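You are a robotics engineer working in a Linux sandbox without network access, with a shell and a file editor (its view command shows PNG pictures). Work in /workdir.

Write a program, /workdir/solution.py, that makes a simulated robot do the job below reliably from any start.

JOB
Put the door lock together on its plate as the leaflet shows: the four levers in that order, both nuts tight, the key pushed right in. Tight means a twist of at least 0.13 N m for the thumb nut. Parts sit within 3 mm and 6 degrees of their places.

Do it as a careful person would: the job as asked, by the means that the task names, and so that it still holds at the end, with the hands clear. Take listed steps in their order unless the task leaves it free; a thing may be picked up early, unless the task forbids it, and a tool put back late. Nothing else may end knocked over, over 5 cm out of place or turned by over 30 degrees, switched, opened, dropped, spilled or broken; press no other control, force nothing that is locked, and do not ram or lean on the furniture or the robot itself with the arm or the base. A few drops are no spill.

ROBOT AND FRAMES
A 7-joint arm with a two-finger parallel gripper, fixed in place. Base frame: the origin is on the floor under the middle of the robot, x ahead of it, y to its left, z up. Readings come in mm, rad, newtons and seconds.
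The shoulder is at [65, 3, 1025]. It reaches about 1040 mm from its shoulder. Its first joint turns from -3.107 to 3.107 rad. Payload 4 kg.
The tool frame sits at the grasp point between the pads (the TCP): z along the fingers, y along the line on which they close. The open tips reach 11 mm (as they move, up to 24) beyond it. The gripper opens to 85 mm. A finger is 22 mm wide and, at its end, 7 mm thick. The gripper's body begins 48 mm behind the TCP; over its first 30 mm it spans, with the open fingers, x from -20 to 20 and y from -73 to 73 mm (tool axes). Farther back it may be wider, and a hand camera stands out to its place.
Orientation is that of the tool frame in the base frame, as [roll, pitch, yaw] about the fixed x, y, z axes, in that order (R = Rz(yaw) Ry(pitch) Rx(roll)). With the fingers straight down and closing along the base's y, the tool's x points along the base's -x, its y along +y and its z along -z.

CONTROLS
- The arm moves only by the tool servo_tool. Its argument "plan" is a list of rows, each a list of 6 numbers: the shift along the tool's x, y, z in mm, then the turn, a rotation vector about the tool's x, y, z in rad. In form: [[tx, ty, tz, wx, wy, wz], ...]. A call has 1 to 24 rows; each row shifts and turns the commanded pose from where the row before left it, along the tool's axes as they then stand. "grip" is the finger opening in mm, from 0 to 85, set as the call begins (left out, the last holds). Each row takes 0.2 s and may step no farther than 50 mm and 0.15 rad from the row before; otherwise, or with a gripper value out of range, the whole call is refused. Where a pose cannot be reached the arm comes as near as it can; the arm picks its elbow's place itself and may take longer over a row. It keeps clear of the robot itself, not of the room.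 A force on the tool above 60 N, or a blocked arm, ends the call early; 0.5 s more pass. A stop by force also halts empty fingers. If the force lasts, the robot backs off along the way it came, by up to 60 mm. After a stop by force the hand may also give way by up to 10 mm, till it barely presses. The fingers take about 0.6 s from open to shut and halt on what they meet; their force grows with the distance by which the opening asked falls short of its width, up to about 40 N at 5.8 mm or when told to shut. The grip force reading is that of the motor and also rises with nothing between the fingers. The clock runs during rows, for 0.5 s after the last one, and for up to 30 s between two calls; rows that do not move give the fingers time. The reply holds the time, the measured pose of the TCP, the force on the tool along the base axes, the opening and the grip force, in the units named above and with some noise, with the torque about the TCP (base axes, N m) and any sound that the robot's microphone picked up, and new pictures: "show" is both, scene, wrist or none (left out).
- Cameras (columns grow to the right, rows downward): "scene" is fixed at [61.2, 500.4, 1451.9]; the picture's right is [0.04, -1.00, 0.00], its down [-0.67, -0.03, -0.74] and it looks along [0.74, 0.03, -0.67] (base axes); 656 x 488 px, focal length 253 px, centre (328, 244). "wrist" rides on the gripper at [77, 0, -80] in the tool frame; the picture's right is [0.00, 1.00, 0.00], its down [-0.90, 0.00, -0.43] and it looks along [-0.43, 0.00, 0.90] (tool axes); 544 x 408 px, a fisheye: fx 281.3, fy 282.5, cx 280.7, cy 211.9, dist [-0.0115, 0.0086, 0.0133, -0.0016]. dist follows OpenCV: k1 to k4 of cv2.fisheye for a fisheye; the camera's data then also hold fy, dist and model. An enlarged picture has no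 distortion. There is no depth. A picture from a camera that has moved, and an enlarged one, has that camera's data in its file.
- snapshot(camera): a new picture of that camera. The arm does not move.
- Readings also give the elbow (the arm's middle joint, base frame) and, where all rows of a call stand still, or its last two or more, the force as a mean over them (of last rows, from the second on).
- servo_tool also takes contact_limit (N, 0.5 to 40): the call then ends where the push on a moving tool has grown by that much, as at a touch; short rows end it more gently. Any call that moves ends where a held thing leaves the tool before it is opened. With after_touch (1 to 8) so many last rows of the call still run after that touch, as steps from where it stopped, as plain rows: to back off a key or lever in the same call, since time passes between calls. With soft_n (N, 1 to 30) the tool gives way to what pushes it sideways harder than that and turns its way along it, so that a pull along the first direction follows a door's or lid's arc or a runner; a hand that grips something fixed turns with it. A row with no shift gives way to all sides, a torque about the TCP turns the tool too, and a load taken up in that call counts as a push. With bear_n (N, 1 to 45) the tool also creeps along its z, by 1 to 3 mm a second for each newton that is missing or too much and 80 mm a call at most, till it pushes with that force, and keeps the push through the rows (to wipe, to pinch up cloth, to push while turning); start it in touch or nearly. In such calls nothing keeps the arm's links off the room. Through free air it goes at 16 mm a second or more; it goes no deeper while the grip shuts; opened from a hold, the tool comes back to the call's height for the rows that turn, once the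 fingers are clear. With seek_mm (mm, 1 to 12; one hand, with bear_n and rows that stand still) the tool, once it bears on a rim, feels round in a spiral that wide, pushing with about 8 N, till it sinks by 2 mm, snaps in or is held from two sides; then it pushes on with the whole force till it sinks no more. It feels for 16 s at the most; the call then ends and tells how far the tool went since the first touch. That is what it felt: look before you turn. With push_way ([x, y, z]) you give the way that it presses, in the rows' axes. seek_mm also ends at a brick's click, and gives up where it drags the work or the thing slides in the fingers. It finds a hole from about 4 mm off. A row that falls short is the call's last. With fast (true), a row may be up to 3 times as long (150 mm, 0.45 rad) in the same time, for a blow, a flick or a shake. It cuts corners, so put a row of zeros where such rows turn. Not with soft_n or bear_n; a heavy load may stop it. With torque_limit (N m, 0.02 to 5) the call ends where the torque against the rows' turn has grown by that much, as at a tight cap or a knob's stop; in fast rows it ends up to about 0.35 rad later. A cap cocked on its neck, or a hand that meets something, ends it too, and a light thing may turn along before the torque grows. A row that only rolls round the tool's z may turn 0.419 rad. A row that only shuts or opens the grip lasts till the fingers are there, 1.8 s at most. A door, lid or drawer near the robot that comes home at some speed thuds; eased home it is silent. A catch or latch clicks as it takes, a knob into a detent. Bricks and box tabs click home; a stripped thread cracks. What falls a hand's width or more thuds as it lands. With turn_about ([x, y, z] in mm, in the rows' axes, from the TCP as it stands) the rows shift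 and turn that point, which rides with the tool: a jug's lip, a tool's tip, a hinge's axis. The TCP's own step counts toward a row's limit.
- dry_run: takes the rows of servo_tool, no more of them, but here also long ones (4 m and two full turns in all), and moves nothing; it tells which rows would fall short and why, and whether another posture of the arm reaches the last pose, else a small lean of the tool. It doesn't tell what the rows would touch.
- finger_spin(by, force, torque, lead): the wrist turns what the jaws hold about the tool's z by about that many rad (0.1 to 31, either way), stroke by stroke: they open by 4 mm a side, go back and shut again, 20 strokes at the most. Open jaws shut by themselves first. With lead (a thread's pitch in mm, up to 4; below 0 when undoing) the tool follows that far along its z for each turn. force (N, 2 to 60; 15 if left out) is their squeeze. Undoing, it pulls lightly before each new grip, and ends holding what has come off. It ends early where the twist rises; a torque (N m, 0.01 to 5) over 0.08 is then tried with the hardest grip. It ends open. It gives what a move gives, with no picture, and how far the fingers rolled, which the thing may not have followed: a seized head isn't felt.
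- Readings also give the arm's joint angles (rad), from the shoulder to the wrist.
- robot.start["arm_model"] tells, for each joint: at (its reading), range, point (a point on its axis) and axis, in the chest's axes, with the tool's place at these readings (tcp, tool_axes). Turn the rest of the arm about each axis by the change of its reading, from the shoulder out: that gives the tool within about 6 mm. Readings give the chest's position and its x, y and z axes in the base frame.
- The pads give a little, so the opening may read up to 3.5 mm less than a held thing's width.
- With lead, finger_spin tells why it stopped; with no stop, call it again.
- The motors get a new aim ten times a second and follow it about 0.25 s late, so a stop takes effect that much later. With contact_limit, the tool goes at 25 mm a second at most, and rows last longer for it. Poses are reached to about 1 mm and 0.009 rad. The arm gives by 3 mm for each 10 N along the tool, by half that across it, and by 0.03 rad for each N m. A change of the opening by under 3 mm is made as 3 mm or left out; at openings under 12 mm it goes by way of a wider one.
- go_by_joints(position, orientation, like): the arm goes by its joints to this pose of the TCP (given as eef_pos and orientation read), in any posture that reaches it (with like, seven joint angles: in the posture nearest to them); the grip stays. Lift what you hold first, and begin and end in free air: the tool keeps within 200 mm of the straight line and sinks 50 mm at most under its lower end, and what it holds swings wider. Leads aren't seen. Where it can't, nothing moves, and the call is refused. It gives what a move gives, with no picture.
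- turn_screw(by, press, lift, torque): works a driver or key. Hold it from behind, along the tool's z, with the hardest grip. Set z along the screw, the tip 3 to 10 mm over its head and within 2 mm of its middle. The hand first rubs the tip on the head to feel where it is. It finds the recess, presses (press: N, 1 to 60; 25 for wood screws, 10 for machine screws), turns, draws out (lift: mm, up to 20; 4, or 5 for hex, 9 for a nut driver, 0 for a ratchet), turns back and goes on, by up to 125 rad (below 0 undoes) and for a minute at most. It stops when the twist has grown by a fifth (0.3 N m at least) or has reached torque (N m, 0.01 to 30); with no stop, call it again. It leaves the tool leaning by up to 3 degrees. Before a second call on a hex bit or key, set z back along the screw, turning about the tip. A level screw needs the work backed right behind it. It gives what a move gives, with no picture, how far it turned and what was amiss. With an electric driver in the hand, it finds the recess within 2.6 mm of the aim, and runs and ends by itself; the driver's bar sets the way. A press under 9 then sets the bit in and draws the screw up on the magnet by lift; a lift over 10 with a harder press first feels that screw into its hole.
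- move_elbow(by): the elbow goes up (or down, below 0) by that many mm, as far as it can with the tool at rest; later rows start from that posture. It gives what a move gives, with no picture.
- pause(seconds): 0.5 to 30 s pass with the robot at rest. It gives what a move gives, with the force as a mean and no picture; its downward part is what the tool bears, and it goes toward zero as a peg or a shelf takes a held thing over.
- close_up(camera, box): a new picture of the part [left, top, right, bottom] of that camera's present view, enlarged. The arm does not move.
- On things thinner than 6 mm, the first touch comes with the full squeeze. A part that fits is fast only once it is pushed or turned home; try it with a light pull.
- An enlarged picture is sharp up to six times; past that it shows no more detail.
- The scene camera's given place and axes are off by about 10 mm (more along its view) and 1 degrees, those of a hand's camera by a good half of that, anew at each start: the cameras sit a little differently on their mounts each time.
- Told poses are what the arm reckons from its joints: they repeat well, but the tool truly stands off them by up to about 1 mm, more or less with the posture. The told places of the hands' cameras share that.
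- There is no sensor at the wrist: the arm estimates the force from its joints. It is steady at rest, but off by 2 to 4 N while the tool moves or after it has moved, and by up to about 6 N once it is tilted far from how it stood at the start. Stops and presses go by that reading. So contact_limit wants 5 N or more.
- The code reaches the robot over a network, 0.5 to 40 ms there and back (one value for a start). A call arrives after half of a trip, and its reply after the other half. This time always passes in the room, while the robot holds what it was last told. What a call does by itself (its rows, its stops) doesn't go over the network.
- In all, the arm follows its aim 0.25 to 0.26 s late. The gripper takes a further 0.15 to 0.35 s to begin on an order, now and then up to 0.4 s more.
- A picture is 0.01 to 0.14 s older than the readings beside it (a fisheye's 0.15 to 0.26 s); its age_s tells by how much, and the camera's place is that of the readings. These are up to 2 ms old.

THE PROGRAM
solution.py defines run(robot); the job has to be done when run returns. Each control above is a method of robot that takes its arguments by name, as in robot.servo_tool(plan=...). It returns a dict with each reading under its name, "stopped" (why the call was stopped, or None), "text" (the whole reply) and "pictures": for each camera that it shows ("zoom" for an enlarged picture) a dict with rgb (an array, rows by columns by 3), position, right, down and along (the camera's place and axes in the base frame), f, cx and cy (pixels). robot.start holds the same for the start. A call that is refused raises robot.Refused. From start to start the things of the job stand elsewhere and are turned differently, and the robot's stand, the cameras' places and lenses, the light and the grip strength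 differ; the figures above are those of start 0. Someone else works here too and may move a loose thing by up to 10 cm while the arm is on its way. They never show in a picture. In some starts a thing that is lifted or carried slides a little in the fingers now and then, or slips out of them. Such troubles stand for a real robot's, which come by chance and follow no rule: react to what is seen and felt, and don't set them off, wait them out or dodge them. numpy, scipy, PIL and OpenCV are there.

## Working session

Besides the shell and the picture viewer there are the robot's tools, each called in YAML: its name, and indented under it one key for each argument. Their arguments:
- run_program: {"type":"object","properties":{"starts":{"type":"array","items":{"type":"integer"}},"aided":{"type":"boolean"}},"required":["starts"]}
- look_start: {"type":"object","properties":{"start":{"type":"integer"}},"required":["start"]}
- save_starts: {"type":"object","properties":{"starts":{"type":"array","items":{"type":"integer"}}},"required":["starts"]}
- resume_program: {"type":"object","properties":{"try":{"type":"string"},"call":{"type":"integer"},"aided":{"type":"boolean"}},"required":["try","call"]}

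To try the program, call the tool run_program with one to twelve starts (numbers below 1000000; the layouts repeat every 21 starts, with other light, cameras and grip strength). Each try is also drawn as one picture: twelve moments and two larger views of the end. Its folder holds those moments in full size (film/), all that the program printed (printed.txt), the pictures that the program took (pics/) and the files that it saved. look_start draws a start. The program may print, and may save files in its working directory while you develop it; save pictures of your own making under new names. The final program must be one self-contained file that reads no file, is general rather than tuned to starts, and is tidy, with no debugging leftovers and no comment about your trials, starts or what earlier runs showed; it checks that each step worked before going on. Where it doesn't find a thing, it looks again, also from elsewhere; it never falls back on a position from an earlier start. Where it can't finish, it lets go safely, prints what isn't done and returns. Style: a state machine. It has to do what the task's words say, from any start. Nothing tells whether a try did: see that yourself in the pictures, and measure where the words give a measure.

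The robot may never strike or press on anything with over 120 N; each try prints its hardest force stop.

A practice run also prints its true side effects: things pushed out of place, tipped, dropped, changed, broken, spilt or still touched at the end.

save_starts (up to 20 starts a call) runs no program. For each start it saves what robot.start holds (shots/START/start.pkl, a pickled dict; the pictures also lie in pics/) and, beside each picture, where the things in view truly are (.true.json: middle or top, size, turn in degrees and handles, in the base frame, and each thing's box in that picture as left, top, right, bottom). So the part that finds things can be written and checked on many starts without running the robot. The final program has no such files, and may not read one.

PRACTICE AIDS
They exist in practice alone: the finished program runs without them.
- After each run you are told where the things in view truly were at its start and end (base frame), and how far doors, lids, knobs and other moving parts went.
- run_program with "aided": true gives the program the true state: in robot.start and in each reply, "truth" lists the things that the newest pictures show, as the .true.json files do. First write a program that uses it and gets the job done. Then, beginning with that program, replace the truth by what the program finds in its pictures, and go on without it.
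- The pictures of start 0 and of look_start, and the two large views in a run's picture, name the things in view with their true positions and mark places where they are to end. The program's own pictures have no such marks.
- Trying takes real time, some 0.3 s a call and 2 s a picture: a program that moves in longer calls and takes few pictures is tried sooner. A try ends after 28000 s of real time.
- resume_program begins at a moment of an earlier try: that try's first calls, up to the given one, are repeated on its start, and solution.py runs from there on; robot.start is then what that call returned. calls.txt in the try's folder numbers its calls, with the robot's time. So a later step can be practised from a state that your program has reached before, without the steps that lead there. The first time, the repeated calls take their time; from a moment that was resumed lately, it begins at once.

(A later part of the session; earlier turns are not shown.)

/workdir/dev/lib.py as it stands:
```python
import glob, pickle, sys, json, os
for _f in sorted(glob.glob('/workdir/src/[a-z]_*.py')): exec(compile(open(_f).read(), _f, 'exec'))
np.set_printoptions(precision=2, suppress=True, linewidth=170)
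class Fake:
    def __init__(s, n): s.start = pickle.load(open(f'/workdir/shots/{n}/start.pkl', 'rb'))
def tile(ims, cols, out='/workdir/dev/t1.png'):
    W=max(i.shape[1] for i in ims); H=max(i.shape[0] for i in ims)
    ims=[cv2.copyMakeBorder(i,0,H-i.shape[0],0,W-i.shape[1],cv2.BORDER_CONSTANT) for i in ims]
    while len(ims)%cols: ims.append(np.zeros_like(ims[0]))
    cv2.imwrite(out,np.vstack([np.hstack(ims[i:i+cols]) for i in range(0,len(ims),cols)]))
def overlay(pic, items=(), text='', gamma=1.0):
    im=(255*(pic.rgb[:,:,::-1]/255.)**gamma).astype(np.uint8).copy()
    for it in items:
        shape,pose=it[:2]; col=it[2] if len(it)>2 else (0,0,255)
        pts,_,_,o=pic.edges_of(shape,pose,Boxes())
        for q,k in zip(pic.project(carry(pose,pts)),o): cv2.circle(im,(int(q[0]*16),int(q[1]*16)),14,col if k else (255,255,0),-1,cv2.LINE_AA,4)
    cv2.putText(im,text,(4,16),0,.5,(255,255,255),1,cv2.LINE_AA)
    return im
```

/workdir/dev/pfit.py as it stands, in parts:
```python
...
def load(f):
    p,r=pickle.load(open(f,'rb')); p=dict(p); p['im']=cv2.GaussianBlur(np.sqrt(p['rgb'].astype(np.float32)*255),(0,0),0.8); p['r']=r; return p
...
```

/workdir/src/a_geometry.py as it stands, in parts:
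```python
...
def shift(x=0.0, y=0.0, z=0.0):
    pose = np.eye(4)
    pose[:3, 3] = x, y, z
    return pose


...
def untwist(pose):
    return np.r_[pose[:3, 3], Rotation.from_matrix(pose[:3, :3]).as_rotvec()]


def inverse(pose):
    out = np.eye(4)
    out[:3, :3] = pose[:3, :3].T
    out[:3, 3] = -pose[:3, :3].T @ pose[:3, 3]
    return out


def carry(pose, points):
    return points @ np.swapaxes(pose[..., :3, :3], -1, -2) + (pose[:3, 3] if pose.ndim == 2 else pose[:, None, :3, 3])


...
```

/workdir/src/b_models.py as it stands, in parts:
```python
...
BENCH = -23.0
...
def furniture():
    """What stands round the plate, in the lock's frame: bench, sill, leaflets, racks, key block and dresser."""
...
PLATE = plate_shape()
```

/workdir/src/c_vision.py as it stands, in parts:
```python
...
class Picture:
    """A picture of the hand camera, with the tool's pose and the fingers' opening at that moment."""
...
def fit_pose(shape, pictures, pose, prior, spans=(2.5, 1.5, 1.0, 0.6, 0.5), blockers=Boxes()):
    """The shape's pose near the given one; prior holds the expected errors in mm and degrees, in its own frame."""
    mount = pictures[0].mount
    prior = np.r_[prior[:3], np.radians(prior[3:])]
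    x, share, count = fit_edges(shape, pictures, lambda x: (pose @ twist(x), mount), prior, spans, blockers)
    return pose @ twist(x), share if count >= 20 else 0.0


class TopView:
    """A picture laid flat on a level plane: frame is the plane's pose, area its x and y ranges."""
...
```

run_program:
  starts: [0,1,2,3,4,5,6,7,8,9]
  aided: true

```text
start 0: the program ran to its end; ended at 48 s after 40 calls; force stops 0; side effects: none; picture: runs/011_start0/film.png
truly, at the start (base frame, mm): lock bolt middle [299.0, 403.0, 746.0], turned 16.0 degrees; brass lever middle [377.0, 548.0, 749.0], turned -45.0 degrees; blued lever middle [276.0, 453.0, 749.0], turned -50.0 degrees; copper lever middle [448.0, 591.0, 749.0], turned -49.0 degrees; black lever middle [343.0, 510.0, 749.0], turned -41.0 degrees; spacer sleeve middle [338.0, 341.0, 751.0], turned 68.0 degrees; spacer sleeve middle [434.0, 316.0, 753.0], turned -1.0 degrees; lock cover middle [678.0, 290.0, 752.0], turned -131.0 degrees; door key middle [628.0, 168.0, 775.0], turned -45.0 degrees; thumb nut middle [431.0, 243.0, 748.0], turned 147.0 degrees; thumb nut middle [544.0, 201.0, 748.0], turned 33.0 degrees; green drawer middle [733.0, 108.0, 784.0], turned -45.0 degrees
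truly, at the end (base frame, mm): lock bolt middle [299.0, 403.0, 746.0], turned 16.0 degrees; brass lever middle [377.0, 548.0, 749.0], turned -45.0 degrees; blued lever middle [276.0, 453.0, 749.0], turned -50.0 degrees; copper lever middle [448.0, 591.0, 749.0], turned -49.0 degrees; black lever middle [343.0, 510.0, 749.0], turned -41.0 degrees; spacer sleeve middle [338.0, 341.0, 751.0], turned 68.0 degrees; spacer sleeve middle [434.0, 316.0, 753.0], turned -1.0 degrees; lock cover middle [678.0, 290.0, 752.0], turned -131.0 degrees; thumb nut middle [431.0, 243.0, 748.0], turned 147.0 degrees; thumb nut middle [544.0, 201.0, 748.0], turned 33.0 degrees; name plate middle [210.0, 695.0, 750.0], turned -45.0 degrees; brass cap middle [159.0, 633.0, 746.0], turned 135.0 degrees; leaflet middle [638.0, 553.0, 995.0], turned -45.0 degrees; knurled nut middle [117.0, 590.0, 749.0], turned 135.0 degrees; brass cap middle [117.0, 675.0, 746.0], turned 135.0 degrees; keyhole plate middle [161.0, 745.0, 752.0], turned -45.0 degrees
candidate 0.53 0.7 0.57 [510.69664574 432.46967172 764.31034614] -45.28650845522799
calibrated 0.33440721649484534 [ 5.110e+00  1.977e+00 -3.140e+00 -5.000e-03 -9.000e-03  6.000e-03
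  2.310e+00 -1.257e+00  1.453e+00 -6.000e-03  1.000e-02 -1.200e-02]

start 1: the program ran to its end; ended at 39 s after 36 calls; force stops 0; side effects: none; picture: runs/011_start1/film.png
truly, at the start (base frame, mm): lock bolt middle [284.0, 483.0, 746.0], turned 137.0 degrees; brass lever middle [363.0, 607.0, 749.0], turned -39.0 degrees; blued lever middle [291.0, 532.0, 749.0], turned -45.0 degrees; copper lever middle [461.0, 636.0, 747.0], turned -70.0 degrees; black lever middle [328.0, 571.0, 749.0], turned -37.0 degrees; spacer sleeve middle [643.0, 138.0, 751.0], turned -48.0 degrees; spacer sleeve middle [526.0, 331.0, 751.0], turned -134.0 degrees; lock cover middle [648.0, 353.0, 752.0], turned -19.0 degrees; door key middle [628.0, 239.0, 775.0], turned -45.0 degrees; thumb nut middle [482.0, 348.0, 748.0], turned -18.0 degrees; thumb nut middle [578.0, 278.0, 748.0], turned -97.0 degrees; leaflet middle [638.0, 623.0, 995.0], turned -45.0 degrees; green drawer middle [733.0, 179.0, 784.0], turned -45.0 degrees; teal drawer middle [811.0, 257.0, 784.0], turned -45.0 degrees
truly, at the end (base frame, mm): lock bolt middle [284.0, 483.0, 746.0], turned 137.0 degrees; brass lever middle [363.0, 607.0, 749.0], turned -39.0 degrees; blued lever middle [291.0, 532.0, 749.0], turned -45.0 degrees; copper lever middle [461.0, 636.0, 747.0], turned -70.0 degrees; black lever middle [328.0, 571.0, 749.0], turned -37.0 degrees; spacer sleeve middle [643.0, 138.0, 751.0], turned -48.0 degrees; spacer sleeve middle [526.0, 331.0, 751.0], turned -134.0 degrees; lock cover middle [648.0, 353.0, 752.0], turned -19.0 degrees; door key middle [628.0, 239.0, 775.0], turned -45.0 degrees; thumb nut middle [482.0, 348.0, 748.0], turned -18.0 degrees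; thumb nut middle [578.0, 278.0, 748.0], turned -97.0 degrees; brass cap middle [159.0, 704.0, 746.0], turned 135.0 degrees; name plate middle [210.0, 766.0, 750.0], turned -45.0 degrees; knurled nut middle [117.0, 661.0, 749.0], turned 135.0 degrees; leaflet middle [638.0, 623.0, 995.0], turned -45.0 degrees; brass cap middle [117.0, 746.0, 746.0], turned 135.0 degrees
candidate 0.58 0.76 0.79 [499.83152314 484.27078092 766.92302782] -44.60946041936569
calibrated 0.7448320413436692 [ 1.043e+00  3.838e+00 -3.414e+00 -5.000e-03  5.000e-03 -2.000e-03
  6.000e-02 -9.800e-01  3.618e+00  0.000e+00  1.000e-03  6.000e-03]

start 2: the program ran to its end; ended at 39 s after 37 calls; force stops 0; side effects: none; picture: runs/011_start2/film.png
truly, at the start (base frame, mm): lock bolt middle [315.0, 501.0, 757.0], turned 4.0 degrees; brass lever middle [306.0, 661.0, 749.0], turned -44.0 degrees; blued lever middle [210.0, 575.0, 747.0], turned -53.0 degrees; copper lever middle [363.0, 737.0, 749.0], turned -51.0 degrees; black lever middle [256.0, 634.0, 749.0], turned -49.0 degrees; spacer sleeve middle [639.0, 379.0, 751.0], turned 168.0 degrees; lock cover middle [578.0, 471.0, 752.0], turned 8.0 degrees; door key middle [557.0, 309.0, 775.0], turned -45.0 degrees; thumb nut middle [476.0, 388.0, 748.0], turned -4.0 degrees; thumb nut middle [370.0, 355.0, 748.0], turned -132.0 degrees; knurled nut middle [7.0, 693.0, 749.0], turned 135.0 degrees; knurled nut middle [46.0, 732.0, 749.0], turned 135.0 degrees
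truly, at the end (base frame, mm): lock bolt middle [315.0, 501.0, 757.0], turned 4.0 degrees; brass lever middle [306.0, 661.0, 749.0], turned -44.0 degrees; blued lever middle [210.0, 575.0, 747.0], turned -53.0 degrees; copper lever middle [363.0, 737.0, 749.0], turned -51.0 degrees; black lever middle [256.0, 634.0, 749.0], turned -49.0 degrees; spacer sleeve middle [451.0, 640.0, 751.0], turned 18.0 degrees; lock cover middle [578.0, 471.0, 752.0], turned 8.0 degrees; door key middle [557.0, 309.0, 775.0], turned -45.0 degrees; thumb nut middle [476.0, 388.0, 748.0], turned -4.0 degrees; thumb nut middle [370.0, 355.0, 748.0], turned -132.0 degrees; brass cap middle [88.0, 774.0, 746.0], turned 135.0 degrees; knurled nut middle [46.0, 732.0, 749.0], turned 135.0 degrees; name plate middle [139.0, 837.0, 750.0], turned -45.0 degrees; brass cap middle [46.0, 817.0, 746.0], turned 135.0 degrees; leaflet middle [567.0, 694.0, 995.0], turned -45.0 degrees; knurled nut middle [4.0, 774.0, 749.0], turned 135.0 degrees
candidate 0.53 0.79 0.83 [437.00099242 558.55340907 766.46626404] -44.95407733949813
calibrated 0.7103896103896103 [-3.986e+00 -3.312e+00 -3.555e+00 -2.000e-03  8.000e-03 -1.500e-02
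 -3.991e+00  4.357e+00  2.710e+00  6.000e-03 -5.000e-03  1.600e-02]

start 3: the program ran to its end; ended at 38 s after 35 calls; force stops 0; side effects: none; picture: runs/011_start3/film.png
truly, at the start (base frame, mm): lock bolt middle [501.0, 491.0, 746.0], turned -137.0 degrees; brass lever middle [441.0, 543.0, 749.0], turned -48.0 degrees; blued lever middle [384.0, 432.0, 748.0], turned -42.0 degrees; copper lever middle [478.0, 575.0, 749.0], turned -45.0 degrees; black lever middle [405.0, 505.0, 749.0], turned -45.0 degrees; spacer sleeve middle [583.0, 538.0, 751.0], turned -170.0 degrees; lock cover middle [732.0, 315.0, 752.0], turned 14.0 degrees; door key middle [698.0, 168.0, 775.0], turned -45.0 degrees; thumb nut middle [544.0, 253.0, 748.0], turned 59.0 degrees; thumb nut middle [608.0, 266.0, 748.0], turned -93.0 degrees; leaflet middle [708.0, 553.0, 995.0], turned -45.0 degrees
truly, at the end (base frame, mm): lock bolt middle [501.0, 491.0, 746.0], turned -137.0 degrees; brass lever middle [441.0, 543.0, 749.0], turned -48.0 degrees; blued lever middle [384.0, 432.0, 748.0], turned -42.0 degrees; copper lever middle [478.0, 575.0, 749.0], turned -45.0 degrees; black lever middle [405.0, 505.0, 749.0], turned -45.0 degrees; spacer sleeve middle [665.0, 467.0, 751.0], turned 91.0 degrees; spacer sleeve middle [583.0, 538.0, 751.0], turned -170.0 degrees; lock cover middle [732.0, 315.0, 752.0], turned 14.0 degrees; door key middle [698.0, 168.0, 775.0], turned -45.0 degrees; thumb nut middle [544.0, 253.0, 748.0], turned 59.0 degrees; brass cap middle [230.0, 633.0, 746.0], turned 135.0 degrees; name plate middle [281.0, 695.0, 750.0], turned -45.0 degrees; knurled nut middle [187.0, 590.0, 749.0], turned 135.0 degrees; brass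 cap middle [187.0, 675.0, 746.0], turned 135.0 degrees; leaflet middle [708.0, 553.0, 995.0], turned -45.0 degrees; keyhole plate middle [231.0, 745.0, 752.0], turned -45.0 degrees
candidate 0.53 0.67 0.81 [579.00437436 411.6339124  752.3861959 ] -45.6806544913544
calibrated 0.823086574654956 [-7.7260e+00 -1.2960e+00  1.1642e+01 -1.2000e-02  5.0000e-03  8.0000e-03
 -5.3900e-01 -2.0680e+00 -1.2262e+01 -6.0000e-03 -1.1000e-02 -1.0000e-02]

start 4: the program ran to its end; ended at 48 s after 42 calls; force stops 0; side effects: none; picture: runs/011_start4/film.png
truly, at the start (base frame, mm): lock bolt middle [465.0, 287.0, 746.0], turned -108.0 degrees; brass lever middle [386.0, 560.0, 749.0], turned -49.0 degrees; blued lever middle [331.0, 439.0, 747.0], turned -51.0 degrees; copper lever middle [429.0, 617.0, 750.0], turned -53.0 degrees; black lever middle [365.0, 485.0, 748.0], turned -38.0 degrees; spacer sleeve middle [365.0, 290.0, 751.0], turned 30.0 degrees; spacer sleeve middle [543.0, 507.0, 751.0], turned -108.0 degrees; lock cover middle [649.0, 319.0, 752.0], turned 46.0 degrees; door key middle [628.0, 168.0, 775.0], turned -45.0 degrees; thumb nut middle [529.0, 173.0, 748.0], turned 141.0 degrees; thumb nut middle [529.0, 108.0, 748.0], turned -108.0 degrees; green drawer middle [733.0, 108.0, 784.0], turned -45.0 degrees; teal drawer middle [811.0, 186.0, 784.0], turned -45.0 degrees; leaflet middle [638.0, 553.0, 995.0], turned -45.0 degrees
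truly, at the end (base frame, mm): lock bolt middle [465.0, 287.0, 746.0], turned -108.0 degrees; brass lever middle [386.0, 560.0, 749.0], turned -49.0 degrees; blued lever middle [331.0, 439.0, 747.0], turned -51.0 degrees; copper lever middle [429.0, 617.0, 750.0], turned -53.0 degrees; black lever middle [365.0, 485.0, 748.0], turned -38.0 degrees; spacer sleeve middle [365.0, 290.0, 751.0], turned 30.0 degrees; spacer sleeve middle [543.0, 507.0, 751.0], turned -108.0 degrees; lock cover middle [649.0, 319.0, 752.0], turned 46.0 degrees; door key middle [628.0, 168.0, 775.0], turned -45.0 degrees; thumb nut middle [529.0, 173.0, 748.0], turned 141.0 degrees; thumb nut middle [529.0, 108.0, 748.0], turned -108.0 degrees; brass cap middle [159.0, 633.0, 746.0], turned 135.0 degrees; name plate middle [210.0, 695.0, 750.0], turned -45.0 degrees; knurled nut middle [117.0, 590.0, 749.0], turned 135.0 degrees; leaflet middle [638.0, 553.0, 995.0], turned -45.0 degrees; knurled nut middle [78.0, 552.0, 749.0], turned 135.0 degrees
candidate 0.56 0.75 0.7 [497.42375269 408.978955   767.72611702] -44.45988137465961
calibrated 0.861198738170347 [-2.574e+00  8.190e+00 -4.427e+00 -0.000e+00  4.000e-03 -1.000e-02
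 -3.557e+00  1.340e-01  8.526e+00  7.000e-03 -1.000e-02  9.000e-03]

start 5: the program ran to its end; ended at 46 s after 40 calls; force stops 0; side effects: none; picture: runs/011_start5/film.png
truly, at the start (base frame, mm): lock bolt middle [562.0, -307.0, 746.0], turned -54.0 degrees; brass lever middle [548.0, -377.0, 749.0], turned -135.0 degrees; blued lever middle [401.0, -306.0, 746.0], turned -139.0 degrees; copper lever middle [592.0, -428.0, 749.0], turned -141.0 degrees; black lever middle [480.0, -335.0, 749.0], turned -132.0 degrees; spacer sleeve middle [288.0, -472.0, 751.0], turned -35.0 degrees; spacer sleeve middle [538.0, -527.0, 751.0], turned -158.0 degrees; lock cover middle [291.0, -674.0, 752.0], turned 120.0 degrees; door key middle [168.0, -628.0, 775.0], turned -135.0 degrees; thumb nut middle [237.0, -460.0, 748.0], turned 53.0 degrees; thumb nut middle [269.0, -509.0, 748.0], turned -169.0 degrees; leaflet middle [553.0, -638.0, 995.0], turned -135.0 degrees
truly, at the end (base frame, mm): lock bolt middle [562.0, -307.0, 746.0], turned -54.0 degrees; brass lever middle [548.0, -377.0, 749.0], turned -135.0 degrees; blued lever middle [401.0, -306.0, 746.0], turned -139.0 degrees; copper lever middle [592.0, -428.0, 749.0], turned -141.0 degrees; black lever middle [480.0, -335.0, 749.0], turned -132.0 degrees; spacer sleeve middle [288.0, -472.0, 751.0], turned -35.0 degrees; spacer sleeve middle [538.0, -527.0, 751.0], turned -158.0 degrees; lock cover middle [291.0, -674.0, 752.0], turned 120.0 degrees; thumb nut middle [237.0, -460.0, 748.0], turned 53.0 degrees; thumb nut middle [269.0, -509.0, 748.0], turned -169.0 degrees; brass cap middle [633.0, -159.0, 746.0], turned 45.0 degrees; name plate middle [695.0, -210.0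, 750.0], turned -135.0 degrees; knurled nut middle [590.0, -117.0, 749.0], turned 45.0 degrees; leaflet middle [553.0, -638.0, 995.0], turned -135.0 degrees; brass cap middle [675.0, -117.0, 746.0], turned 45.0 degrees; keyhole plate middle [745.0, -161.0, 752.0], turned -135.0 degrees
candidate 0.52 0.72 0.85 [ 414.75695357 -509.962214    755.46500923] -135.4734004472965
calibrated 0.8426332288401254 [-7.320e+00 -3.304e+00  7.275e+00 -9.000e-03  1.400e-02  7.000e-03
  1.051e+00  1.836e+00 -8.179e+00 -6.000e-03 -1.300e-02 -5.000e-03]

start 6: the program ran to its end; ended at 38 s after 36 calls; force stops 0; side effects: none; picture: runs/011_start6/film.png
truly, at the start (base frame, mm): lock bolt middle [275.0, 429.0, 753.0], turned -29.0 degrees; brass lever middle [224.0, 628.0, 749.0], turned -44.0 degrees; blued lever middle [133.0, 481.0, 743.0], turned -76.0 degrees; copper lever middle [295.0, 688.0, 747.0], turned -45.0 degrees; black lever middle [197.0, 579.0, 749.0], turned -42.0 degrees; spacer sleeve middle [374.0, 381.0, 751.0], turned 136.0 degrees; spacer sleeve middle [324.0, 597.0, 751.0], turned 66.0 degrees; lock cover middle [506.0, 442.0, 752.0], turned -61.0 degrees; door key middle [486.0, 239.0, 775.0], turned -45.0 degrees; thumb nut middle [365.0, 338.0, 748.0], turned 9.0 degrees; thumb nut middle [390.0, 281.0, 748.0], turned 46.0 degrees; knurled nut middle [-64.0, 622.0, 749.0], turned 135.0 degrees; knurled nut middle [-25.0, 661.0, 749.0], turned 135.0 degrees; knurled nut middle [-106.0, 665.0, 749.0], turned 135.0 degrees; brass cap middle [18.0, 704.0, 746.0], turned 135.0 degrees; knurled nut middle [-67.0, 704.0, 749.0], turned 135.0 degrees
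truly, at the end (base frame, mm): lock bolt middle [275.0, 429.0, 753.0], turned -29.0 degrees; brass lever middle [224.0, 628.0, 749.0], turned -44.0 degrees; blued lever middle [133.0, 481.0, 743.0], turned -76.0 degrees; copper lever middle [295.0, 688.0, 747.0], turned -45.0 degrees; black lever middle [197.0, 579.0, 749.0], turned -42.0 degrees; spacer sleeve middle [374.0, 381.0, 751.0], turned 136.0 degrees; spacer sleeve middle [324.0, 597.0, 751.0], turned 66.0 degrees; lock cover middle [506.0, 442.0, 752.0], turned -61.0 degrees; door key middle [486.0, 239.0, 775.0], turned -45.0 degrees; thumb nut middle [365.0, 338.0, 748.0], turned 9.0 degrees; thumb nut middle [390.0, 281.0, 748.0], turned 46.0 degrees; brass cap middle [18.0, 704.0, 746.0], turned 135.0 degrees; name plate middle [69.0, 766.0, 750.0], turned -45.0 degrees; knurled nut middle [-25.0, 661.0, 749.0], turned 135.0 degrees; leaflet middle [503.0, 616.0, 995.0], turned -45.0 degrees; brass cap middle [-25.0, 746.0, 746.0], turned 135.0 degrees
candidate 0.57 0.74 0.66 [364.46419928 485.63793082 768.65599076] -45.35629510860787
calibrated 0.8392056374119155 [-3.362e+00 -1.839e+00 -6.198e+00  8.000e-03  4.000e-03  9.000e-03
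  2.577e+00 -5.010e-01  4.961e+00 -5.000e-03 -9.000e-03 -5.000e-03]

start 7: the program ran to its end; ended at 39 s after 37 calls; force stops 0; side effects: none; picture: runs/011_start7/film.png
truly, at the start (base frame, mm): lock bolt middle [603.0, 419.0, 746.0], turned 35.0 degrees; brass lever middle [340.0, 650.0, 749.0], turned -37.0 degrees; blued lever middle [252.0, 558.0, 749.0], turned -31.0 degrees; copper lever middle [400.0, 721.0, 747.0], turned -32.0 degrees; black lever middle [281.0, 618.0, 749.0], turned -41.0 degrees; spacer sleeve middle [714.0, 384.0, 751.0], turned -94.0 degrees; spacer sleeve middle [371.0, 428.0, 753.0], turned -138.0 degrees; lock cover middle [565.0, 203.0, 752.0], turned -21.0 degrees; door key middle [592.0, 274.0, 775.0], turned -45.0 degrees; thumb nut middle [469.0, 283.0, 748.0], turned -35.0 degrees; thumb nut middle [437.0, 318.0, 748.0], turned 158.0 degrees; knurled nut middle [42.0, 658.0, 749.0], turned 135.0 degrees; knurled nut middle [81.0, 696.0, 749.0], turned 135.0 degrees; brass cap middle [124.0, 739.0, 746.0], turned 135.0 degrees
truly, at the end (base frame, mm): lock bolt middle [603.0, 419.0, 746.0], turned 35.0 degrees; brass lever middle [340.0, 650.0, 749.0], turned -37.0 degrees; blued lever middle [252.0, 558.0, 749.0], turned -31.0 degrees; copper lever middle [400.0, 721.0, 747.0], turned -32.0 degrees; black lever middle [281.0, 618.0, 749.0], turned -41.0 degrees; spacer sleeve middle [371.0, 428.0, 753.0], turned -138.0 degrees; lock cover middle [565.0, 203.0, 752.0], turned -21.0 degrees; thumb nut middle [469.0, 283.0, 748.0], turned -35.0 degrees; brass cap middle [124.0, 739.0, 746.0], turned 135.0 degrees; name plate middle [175.0, 801.0, 750.0], turned -45.0 degrees; knurled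 nut middle [81.0, 696.0, 749.0], turned 135.0 degrees; leaflet middle [602.0, 659.0, 995.0], turned -45.0 degrees; brass cap middle [81.0, 781.0, 746.0], turned 135.0 degrees; keyhole plate middle [125.0, 851.0, 752.0], turned -45.0 degrees; knurled nut middle [39.0, 739.0, 749.0], turned 135.0 degrees; knurled nut middle [0.0, 700.0, 749.0], turned 135.0 degrees
candidate 0.56 0.78 0.87 [461.79405183 514.55242787 764.42448742] -45.035920918054785
calibrated 0.6376903553299492 [-3.726e+00  8.694e+00 -3.220e+00 -1.000e-03  0.000e+00 -1.000e-03
 -1.163e+00 -7.361e+00  7.214e+00 -6.000e-03  0.000e+00 -1.000e-03]

start 8: the program ran to its end; ended at 42 s after 38 calls; force stops 0; side effects: none; picture: runs/011_start8/film.png
truly, at the start (base frame, mm): lock bolt middle [516.0, 293.0, 754.0], turned -99.0 degrees; brass lever middle [462.0, 539.0, 749.0], turned -47.0 degrees; blued lever middle [356.0, 420.0, 746.0], turned -23.0 degrees; copper lever middle [518.0, 587.0, 749.0], turned -59.0 degrees; black lever middle [393.0, 517.0, 749.0], turned -46.0 degrees; spacer sleeve middle [569.0, 529.0, 751.0], turned -144.0 degrees; spacer sleeve middle [737.0, 229.0, 751.0], turned 22.0 degrees; lock cover middle [707.0, 343.0, 752.0], turned 37.0 degrees; door key middle [698.0, 168.0, 775.0], turned -45.0 degrees; thumb nut middle [597.0, 200.0, 748.0], turned -26.0 degrees; knurled nut middle [148.0, 552.0, 749.0], turned 135.0 degrees; knurled nut middle [187.0, 590.0, 749.0], turned 135.0 degrees; knurled nut middle [106.0, 594.0, 749.0], turned 135.0 degrees; knurled nut middle [145.0, 633.0, 749.0], turned 135.0 degrees; brass cap middle [230.0, 633.0, 746.0], turned 135.0 degrees; brass cap middle [187.0, 675.0, 746.0], turned 135.0 degrees
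truly, at the end (base frame, mm): lock bolt middle [516.0, 293.0, 754.0], turned -99.0 degrees; brass lever middle [462.0, 539.0, 749.0], turned -47.0 degrees; blued lever middle [356.0, 420.0, 746.0], turned -23.0 degrees; copper lever middle [518.0, 587.0, 749.0], turned -59.0 degrees; black lever middle [393.0, 517.0, 749.0], turned -46.0 degrees; spacer sleeve middle [569.0, 529.0, 751.0], turned -144.0 degrees; lock cover middle [707.0, 343.0, 752.0], turned 37.0 degrees; thumb nut middle [597.0, 200.0, 748.0], turned -26.0 degrees; brass cap middle [230.0, 633.0, 746.0], turned 135.0 degrees; name plate middle [281.0, 695.0, 750.0], turned -45.0 degrees; knurled nut middle [187.0, 590.0, 749.0], turned 135.0 degrees; leaflet middle [708.0, 553.0, 995.0], turned -45.0 degrees; knurled nut middle [148.0, 552.0, 749.0], turned 135.0 degrees; brass cap middle [187.0, 675.0, 746.0], turned 135.0 degrees; knurled nut middle [145.0, 633.0, 749.0], turned 135.0 degrees; keyhole plate middle [231.0, 745.0, 752.0], turned -45.0 degrees
candidate 0.52 0.81 0.65 [584.32251398 416.54401642 766.23731303] -45.732395146382906
calibrated 0.7352564102564103 [-8.055e+00 -8.599e+00 -4.862e+00  1.000e-03  7.000e-03  2.400e-02
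 -4.192e+00 -3.180e-01  7.202e+00 -1.300e-02  3.000e-03 -1.500e-02]

start 9: the program ran to its end; ended at 45 s after 39 calls; force stops 0; side effects: none; picture: runs/011_start9/film.png
truly, at the start (base frame, mm): lock bolt middle [260.0, 529.0, 746.0], turned -4.0 degrees; brass lever middle [301.0, 680.0, 749.0], turned -39.0 degrees; blued lever middle [207.0, 616.0, 749.0], turned -49.0 degrees; copper lever middle [367.0, 743.0, 749.0], turned -59.0 degrees; black lever middle [264.0, 646.0, 749.0], turned -45.0 degrees; spacer sleeve middle [484.0, 629.0, 751.0], turned -120.0 degrees; spacer sleeve middle [660.0, 370.0, 751.0], turned -134.0 degrees; lock cover middle [592.0, 427.0, 752.0], turned -103.0 degrees; door key middle [557.0, 309.0, 775.0], turned -45.0 degrees; thumb nut middle [442.0, 378.0, 748.0], turned -27.0 degrees; thumb nut middle [462.0, 312.0, 748.0], turned -95.0 degrees; green drawer middle [663.0, 250.0, 784.0], turned -45.0 degrees
truly, at the end (base frame, mm): lock bolt middle [260.0, 529.0, 746.0], turned -4.0 degrees; brass lever middle [301.0, 680.0, 749.0], turned -39.0 degrees; blued lever middle [207.0, 616.0, 749.0], turned -49.0 degrees; copper lever middle [367.0, 743.0, 749.0], turned -59.0 degrees; black lever middle [264.0, 646.0, 749.0], turned -45.0 degrees; spacer sleeve middle [484.0, 629.0, 751.0], turned -120.0 degrees; lock cover middle [592.0, 427.0, 752.0], turned -103.0 degrees; thumb nut middle [442.0, 378.0, 748.0], turned -27.0 degrees; brass cap middle [88.0, 774.0, 746.0], turned 135.0 degrees; knurled nut middle [46.0, 732.0, 749.0], turned 135.0 degrees; name plate middle [139.0, 837.0, 750.0], turned -45.0 degrees; brass cap middle [46.0, 817.0, 746.0], turned 135.0 degrees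; leaflet middle [567.0, 694.0, 995.0], turned -45.0 degrees; knurled nut middle [4.0, 774.0, 749.0], turned 135.0 degrees; keyhole plate middle [90.0, 886.0, 752.0], turned -45.0 degrees; knurled nut middle [-35.0, 735.0, 749.0], turned 135.0 degrees
candidate 0.52 0.76 0.68 [435.14603179 564.88181471 760.24862371] -45.171535766087345
calibrated 0.7938342967244701 [ 2.261e+00 -7.010e+00  1.900e+00  1.100e-02 -1.000e-03 -1.000e-02
  2.498e+00  8.940e-01  1.108e+00 -1.000e-03 -9.000e-03  5.000e-03]
```

```bash
cd /workdir && cat > dev/t_cal.py <<'E'
exec(open('/workdir/dev/lib.py').read())
ims=[]
for n in range(10):
    d=pickle.load(open(f'runs/011_start{n}/data.pkl','rb'))
    told=d['told']; lock=d['lock']; mount=d['mount']
    pics=[Picture(a,b,c,mount) for a,b,c in d['cal']]
    if n==0: ims+=[overlay(p,[(PLATE,lock)]) for p in pics]
    out=[]
    for p in pics:
        f,s=fit_pose(PLATE,[p],lock,(2,2,.01,.01,.01,.01),(2,1,.6,.5)); out.append(np.r_[untwist(inverse(lock)@f)[:2],s])
    print(n,lock[:3,3],np.array(out).round(1).tolist())
tile([cv2.resize(i,None,fx=.8,fy=.8) for i in ims],3)
E
python3 dev/t_cal.py
```

```text
0 [515.69 430.28 761.13] [[0.0, 0.1, 0.4], [0.6, -0.2, 0.3], [-0.6, -0.0, 0.3], [-0.0, 0.0, 0.4], [-0.0, -0.0, 0.4], [0.0, 0.0, 0.4]]
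1 [503.29 486.27 763.53] [[-0.0, 0.0, 1.0], [0.0, -0.0, 1.0], [1.2, 0.6, 0.9], [0.0, -0.0, 0.9], [0.6, -0.2, 0.7], [-0.1, 0.1, 1.0]]
2 [431.88 559.02 762.86] [[-0.3, 0.1, 1.0], [0.1, -0.0, 1.0], [0.0, -0.0, 1.0], [-0.0, -0.0, 0.6], [0.0, -0.1, 0.9], [-0.6, 1.3, 0.9]]
3 [572.56 416.2  763.99] [[-0.0, 0.0, 1.0], [0.1, 0.0, 1.0], [0.2, 0.1, 0.9], [-0.3, -0.3, 0.9], [0.2, -0.2, 0.9], [-0.1, 0.3, 1.0]]
4 [501.34 416.62 763.29] [[0.1, 0.0, 1.0], [-0.3, -0.0, 0.9], [0.7, -0.1, 0.9], [0.0, 0.0, 1.0], [0.0, 0.2, 1.0], [-0.1, -0.1, 1.0]]
5 [ 417.67 -502.38  762.64] [[0.0, 0.0, 1.0], [-0.0, -0.0, 1.0], [0.0, 0.0, 1.0], [-0.7, -0.1, 0.8], [-0.0, -0.0, 1.0], [-1.3, 0.1, 1.0]]
6 [360.77 486.65 762.46] [[-0.0, 0.0, 1.0], [0.1, 0.0, 1.0], [-0.0, -0.1, 1.0], [-0.0, 0.0, 1.0], [0.0, 1.0, 0.9], [0.3, -0.0, 0.8]]
7 [465.29 523.34 761.22] [[0.0, 0.0, 1.0], [1.1, -0.3, 0.8], [-0.4, -0.6, 0.9], [0.1, 0.1, 0.8], [0.0, 0.1, 0.8], [-0.1, -0.1, 1.0]]
8 [572.55 416.28 761.35] [[-0.0, 0.0, 1.0], [0.4, -0.0, 0.9], [-0.3, -0.2, 0.9], [-0.1, 0.2, 0.8], [-0.2, 0.1, 0.8], [-1.4, -0.1, 0.9]]
9 [431.8  558.34 762.22] [[-0.0, 0.0, 1.0], [0.3, 0.0, 1.0], [0.6, -0.1, 0.8], [-0.0, 0.1, 0.8], [-0.0, 0.0, 0.9], [-0.0, -0.0, 0.8]]
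```

View /workdir/dev/t1.png

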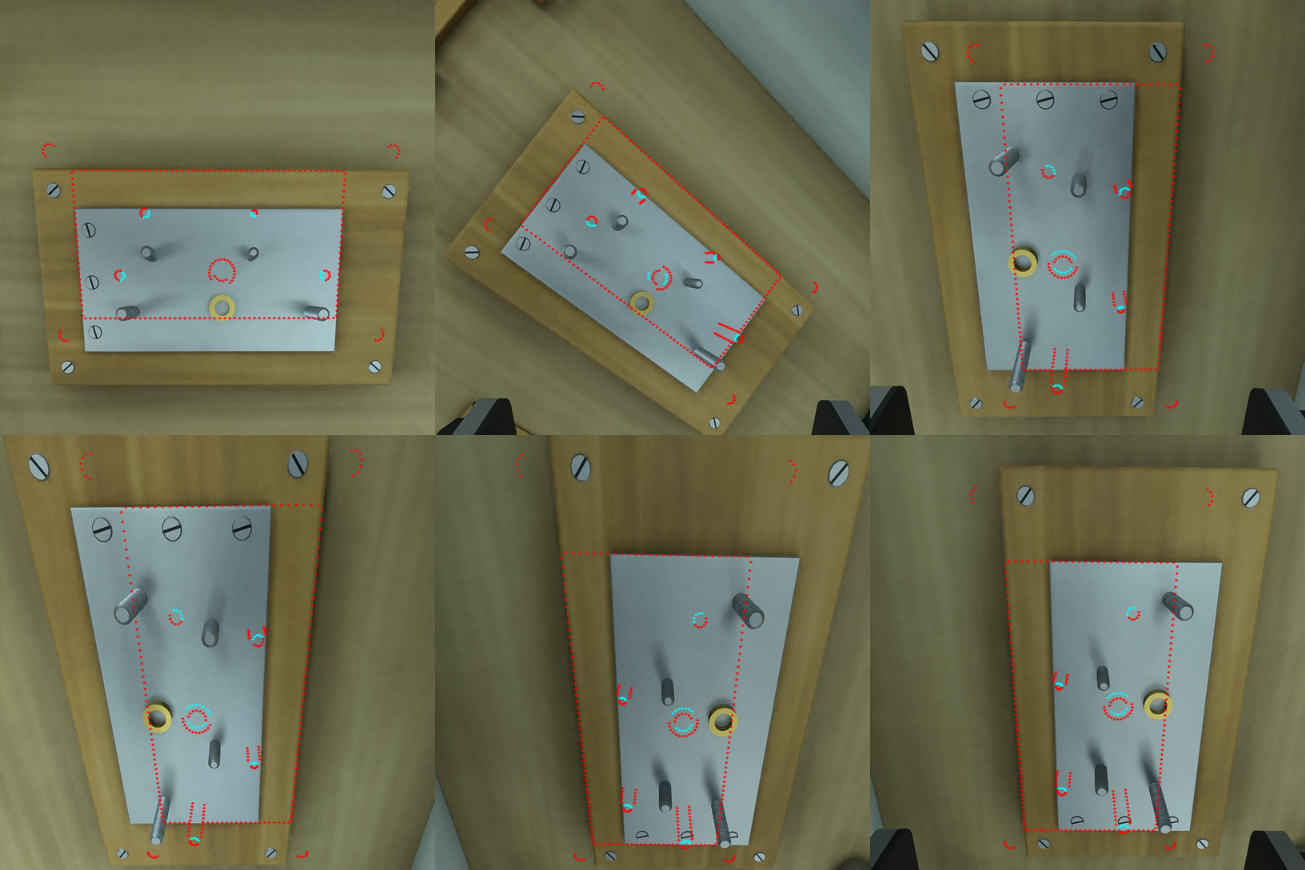

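```bash
cd /workdir && cat >> dev/lib.py <<'E'
def load(n, run=None):
    f=sorted(glob.glob(f'/workdir/runs/{run or "0??"}_start{n}/data.pkl'))[-1]
    d=pickle.load(open(f,'rb'))
    for k in ('cal','survey'): d[k]=[Picture(a,b,c,d['mount']) for a,b,c in d[k]]
    return d
E
cat > dev/t_m.py <<'E'
exec(open('/workdir/dev/lib.py').read())
ims=[]
for n in map(int,sys.argv[1:]):
    d=load(n); lock=d['lock']
    best=None
    for p in d['survey']:
        if p.data.get('model')=='fisheye': continue
        v=TopView(p,lock@shift(z=BENCH+7),(-290,430,-245,150),1.4)
        x,y=np.meshgrid(np.arange(-290,430,1/1.4),np.arange(-245,150,1/1.4))
        e=carry(inverse(lock),v.eye); w=v.valid/(1+np.hypot(x-e[0],y-e[1]))
        if best is None: best,im=w,v.rgb
        else: im=np.where((w>best)[...,None],v.rgb,im); best=np.maximum(w,best)
    im=(im*(best>0)[...,None])[::-1,:,::-1].astype(np.uint8).copy()
    F=furniture()
    for k in range(len(F.centres)):
        c,h=F.centres[k],F.halves[k]
        if k in (0,1,2,3,9,10): cv2.rectangle(im,(int((c[0]-h[0]+290)*1.4),int((150-c[1]-h[1])*1.4)),(int((c[0]+h[0]+290)*1.4),int((150-c[1]+h[1])*1.4)),(0,0,255),1)
    cv2.putText(im,str(n),(5,25),0,.8,(255,255,255),2); ims.append(im)
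tile(ims,2)
E
python3 dev/t_m.py 1 2 3 4 5 7
```

```text
(no output)
```

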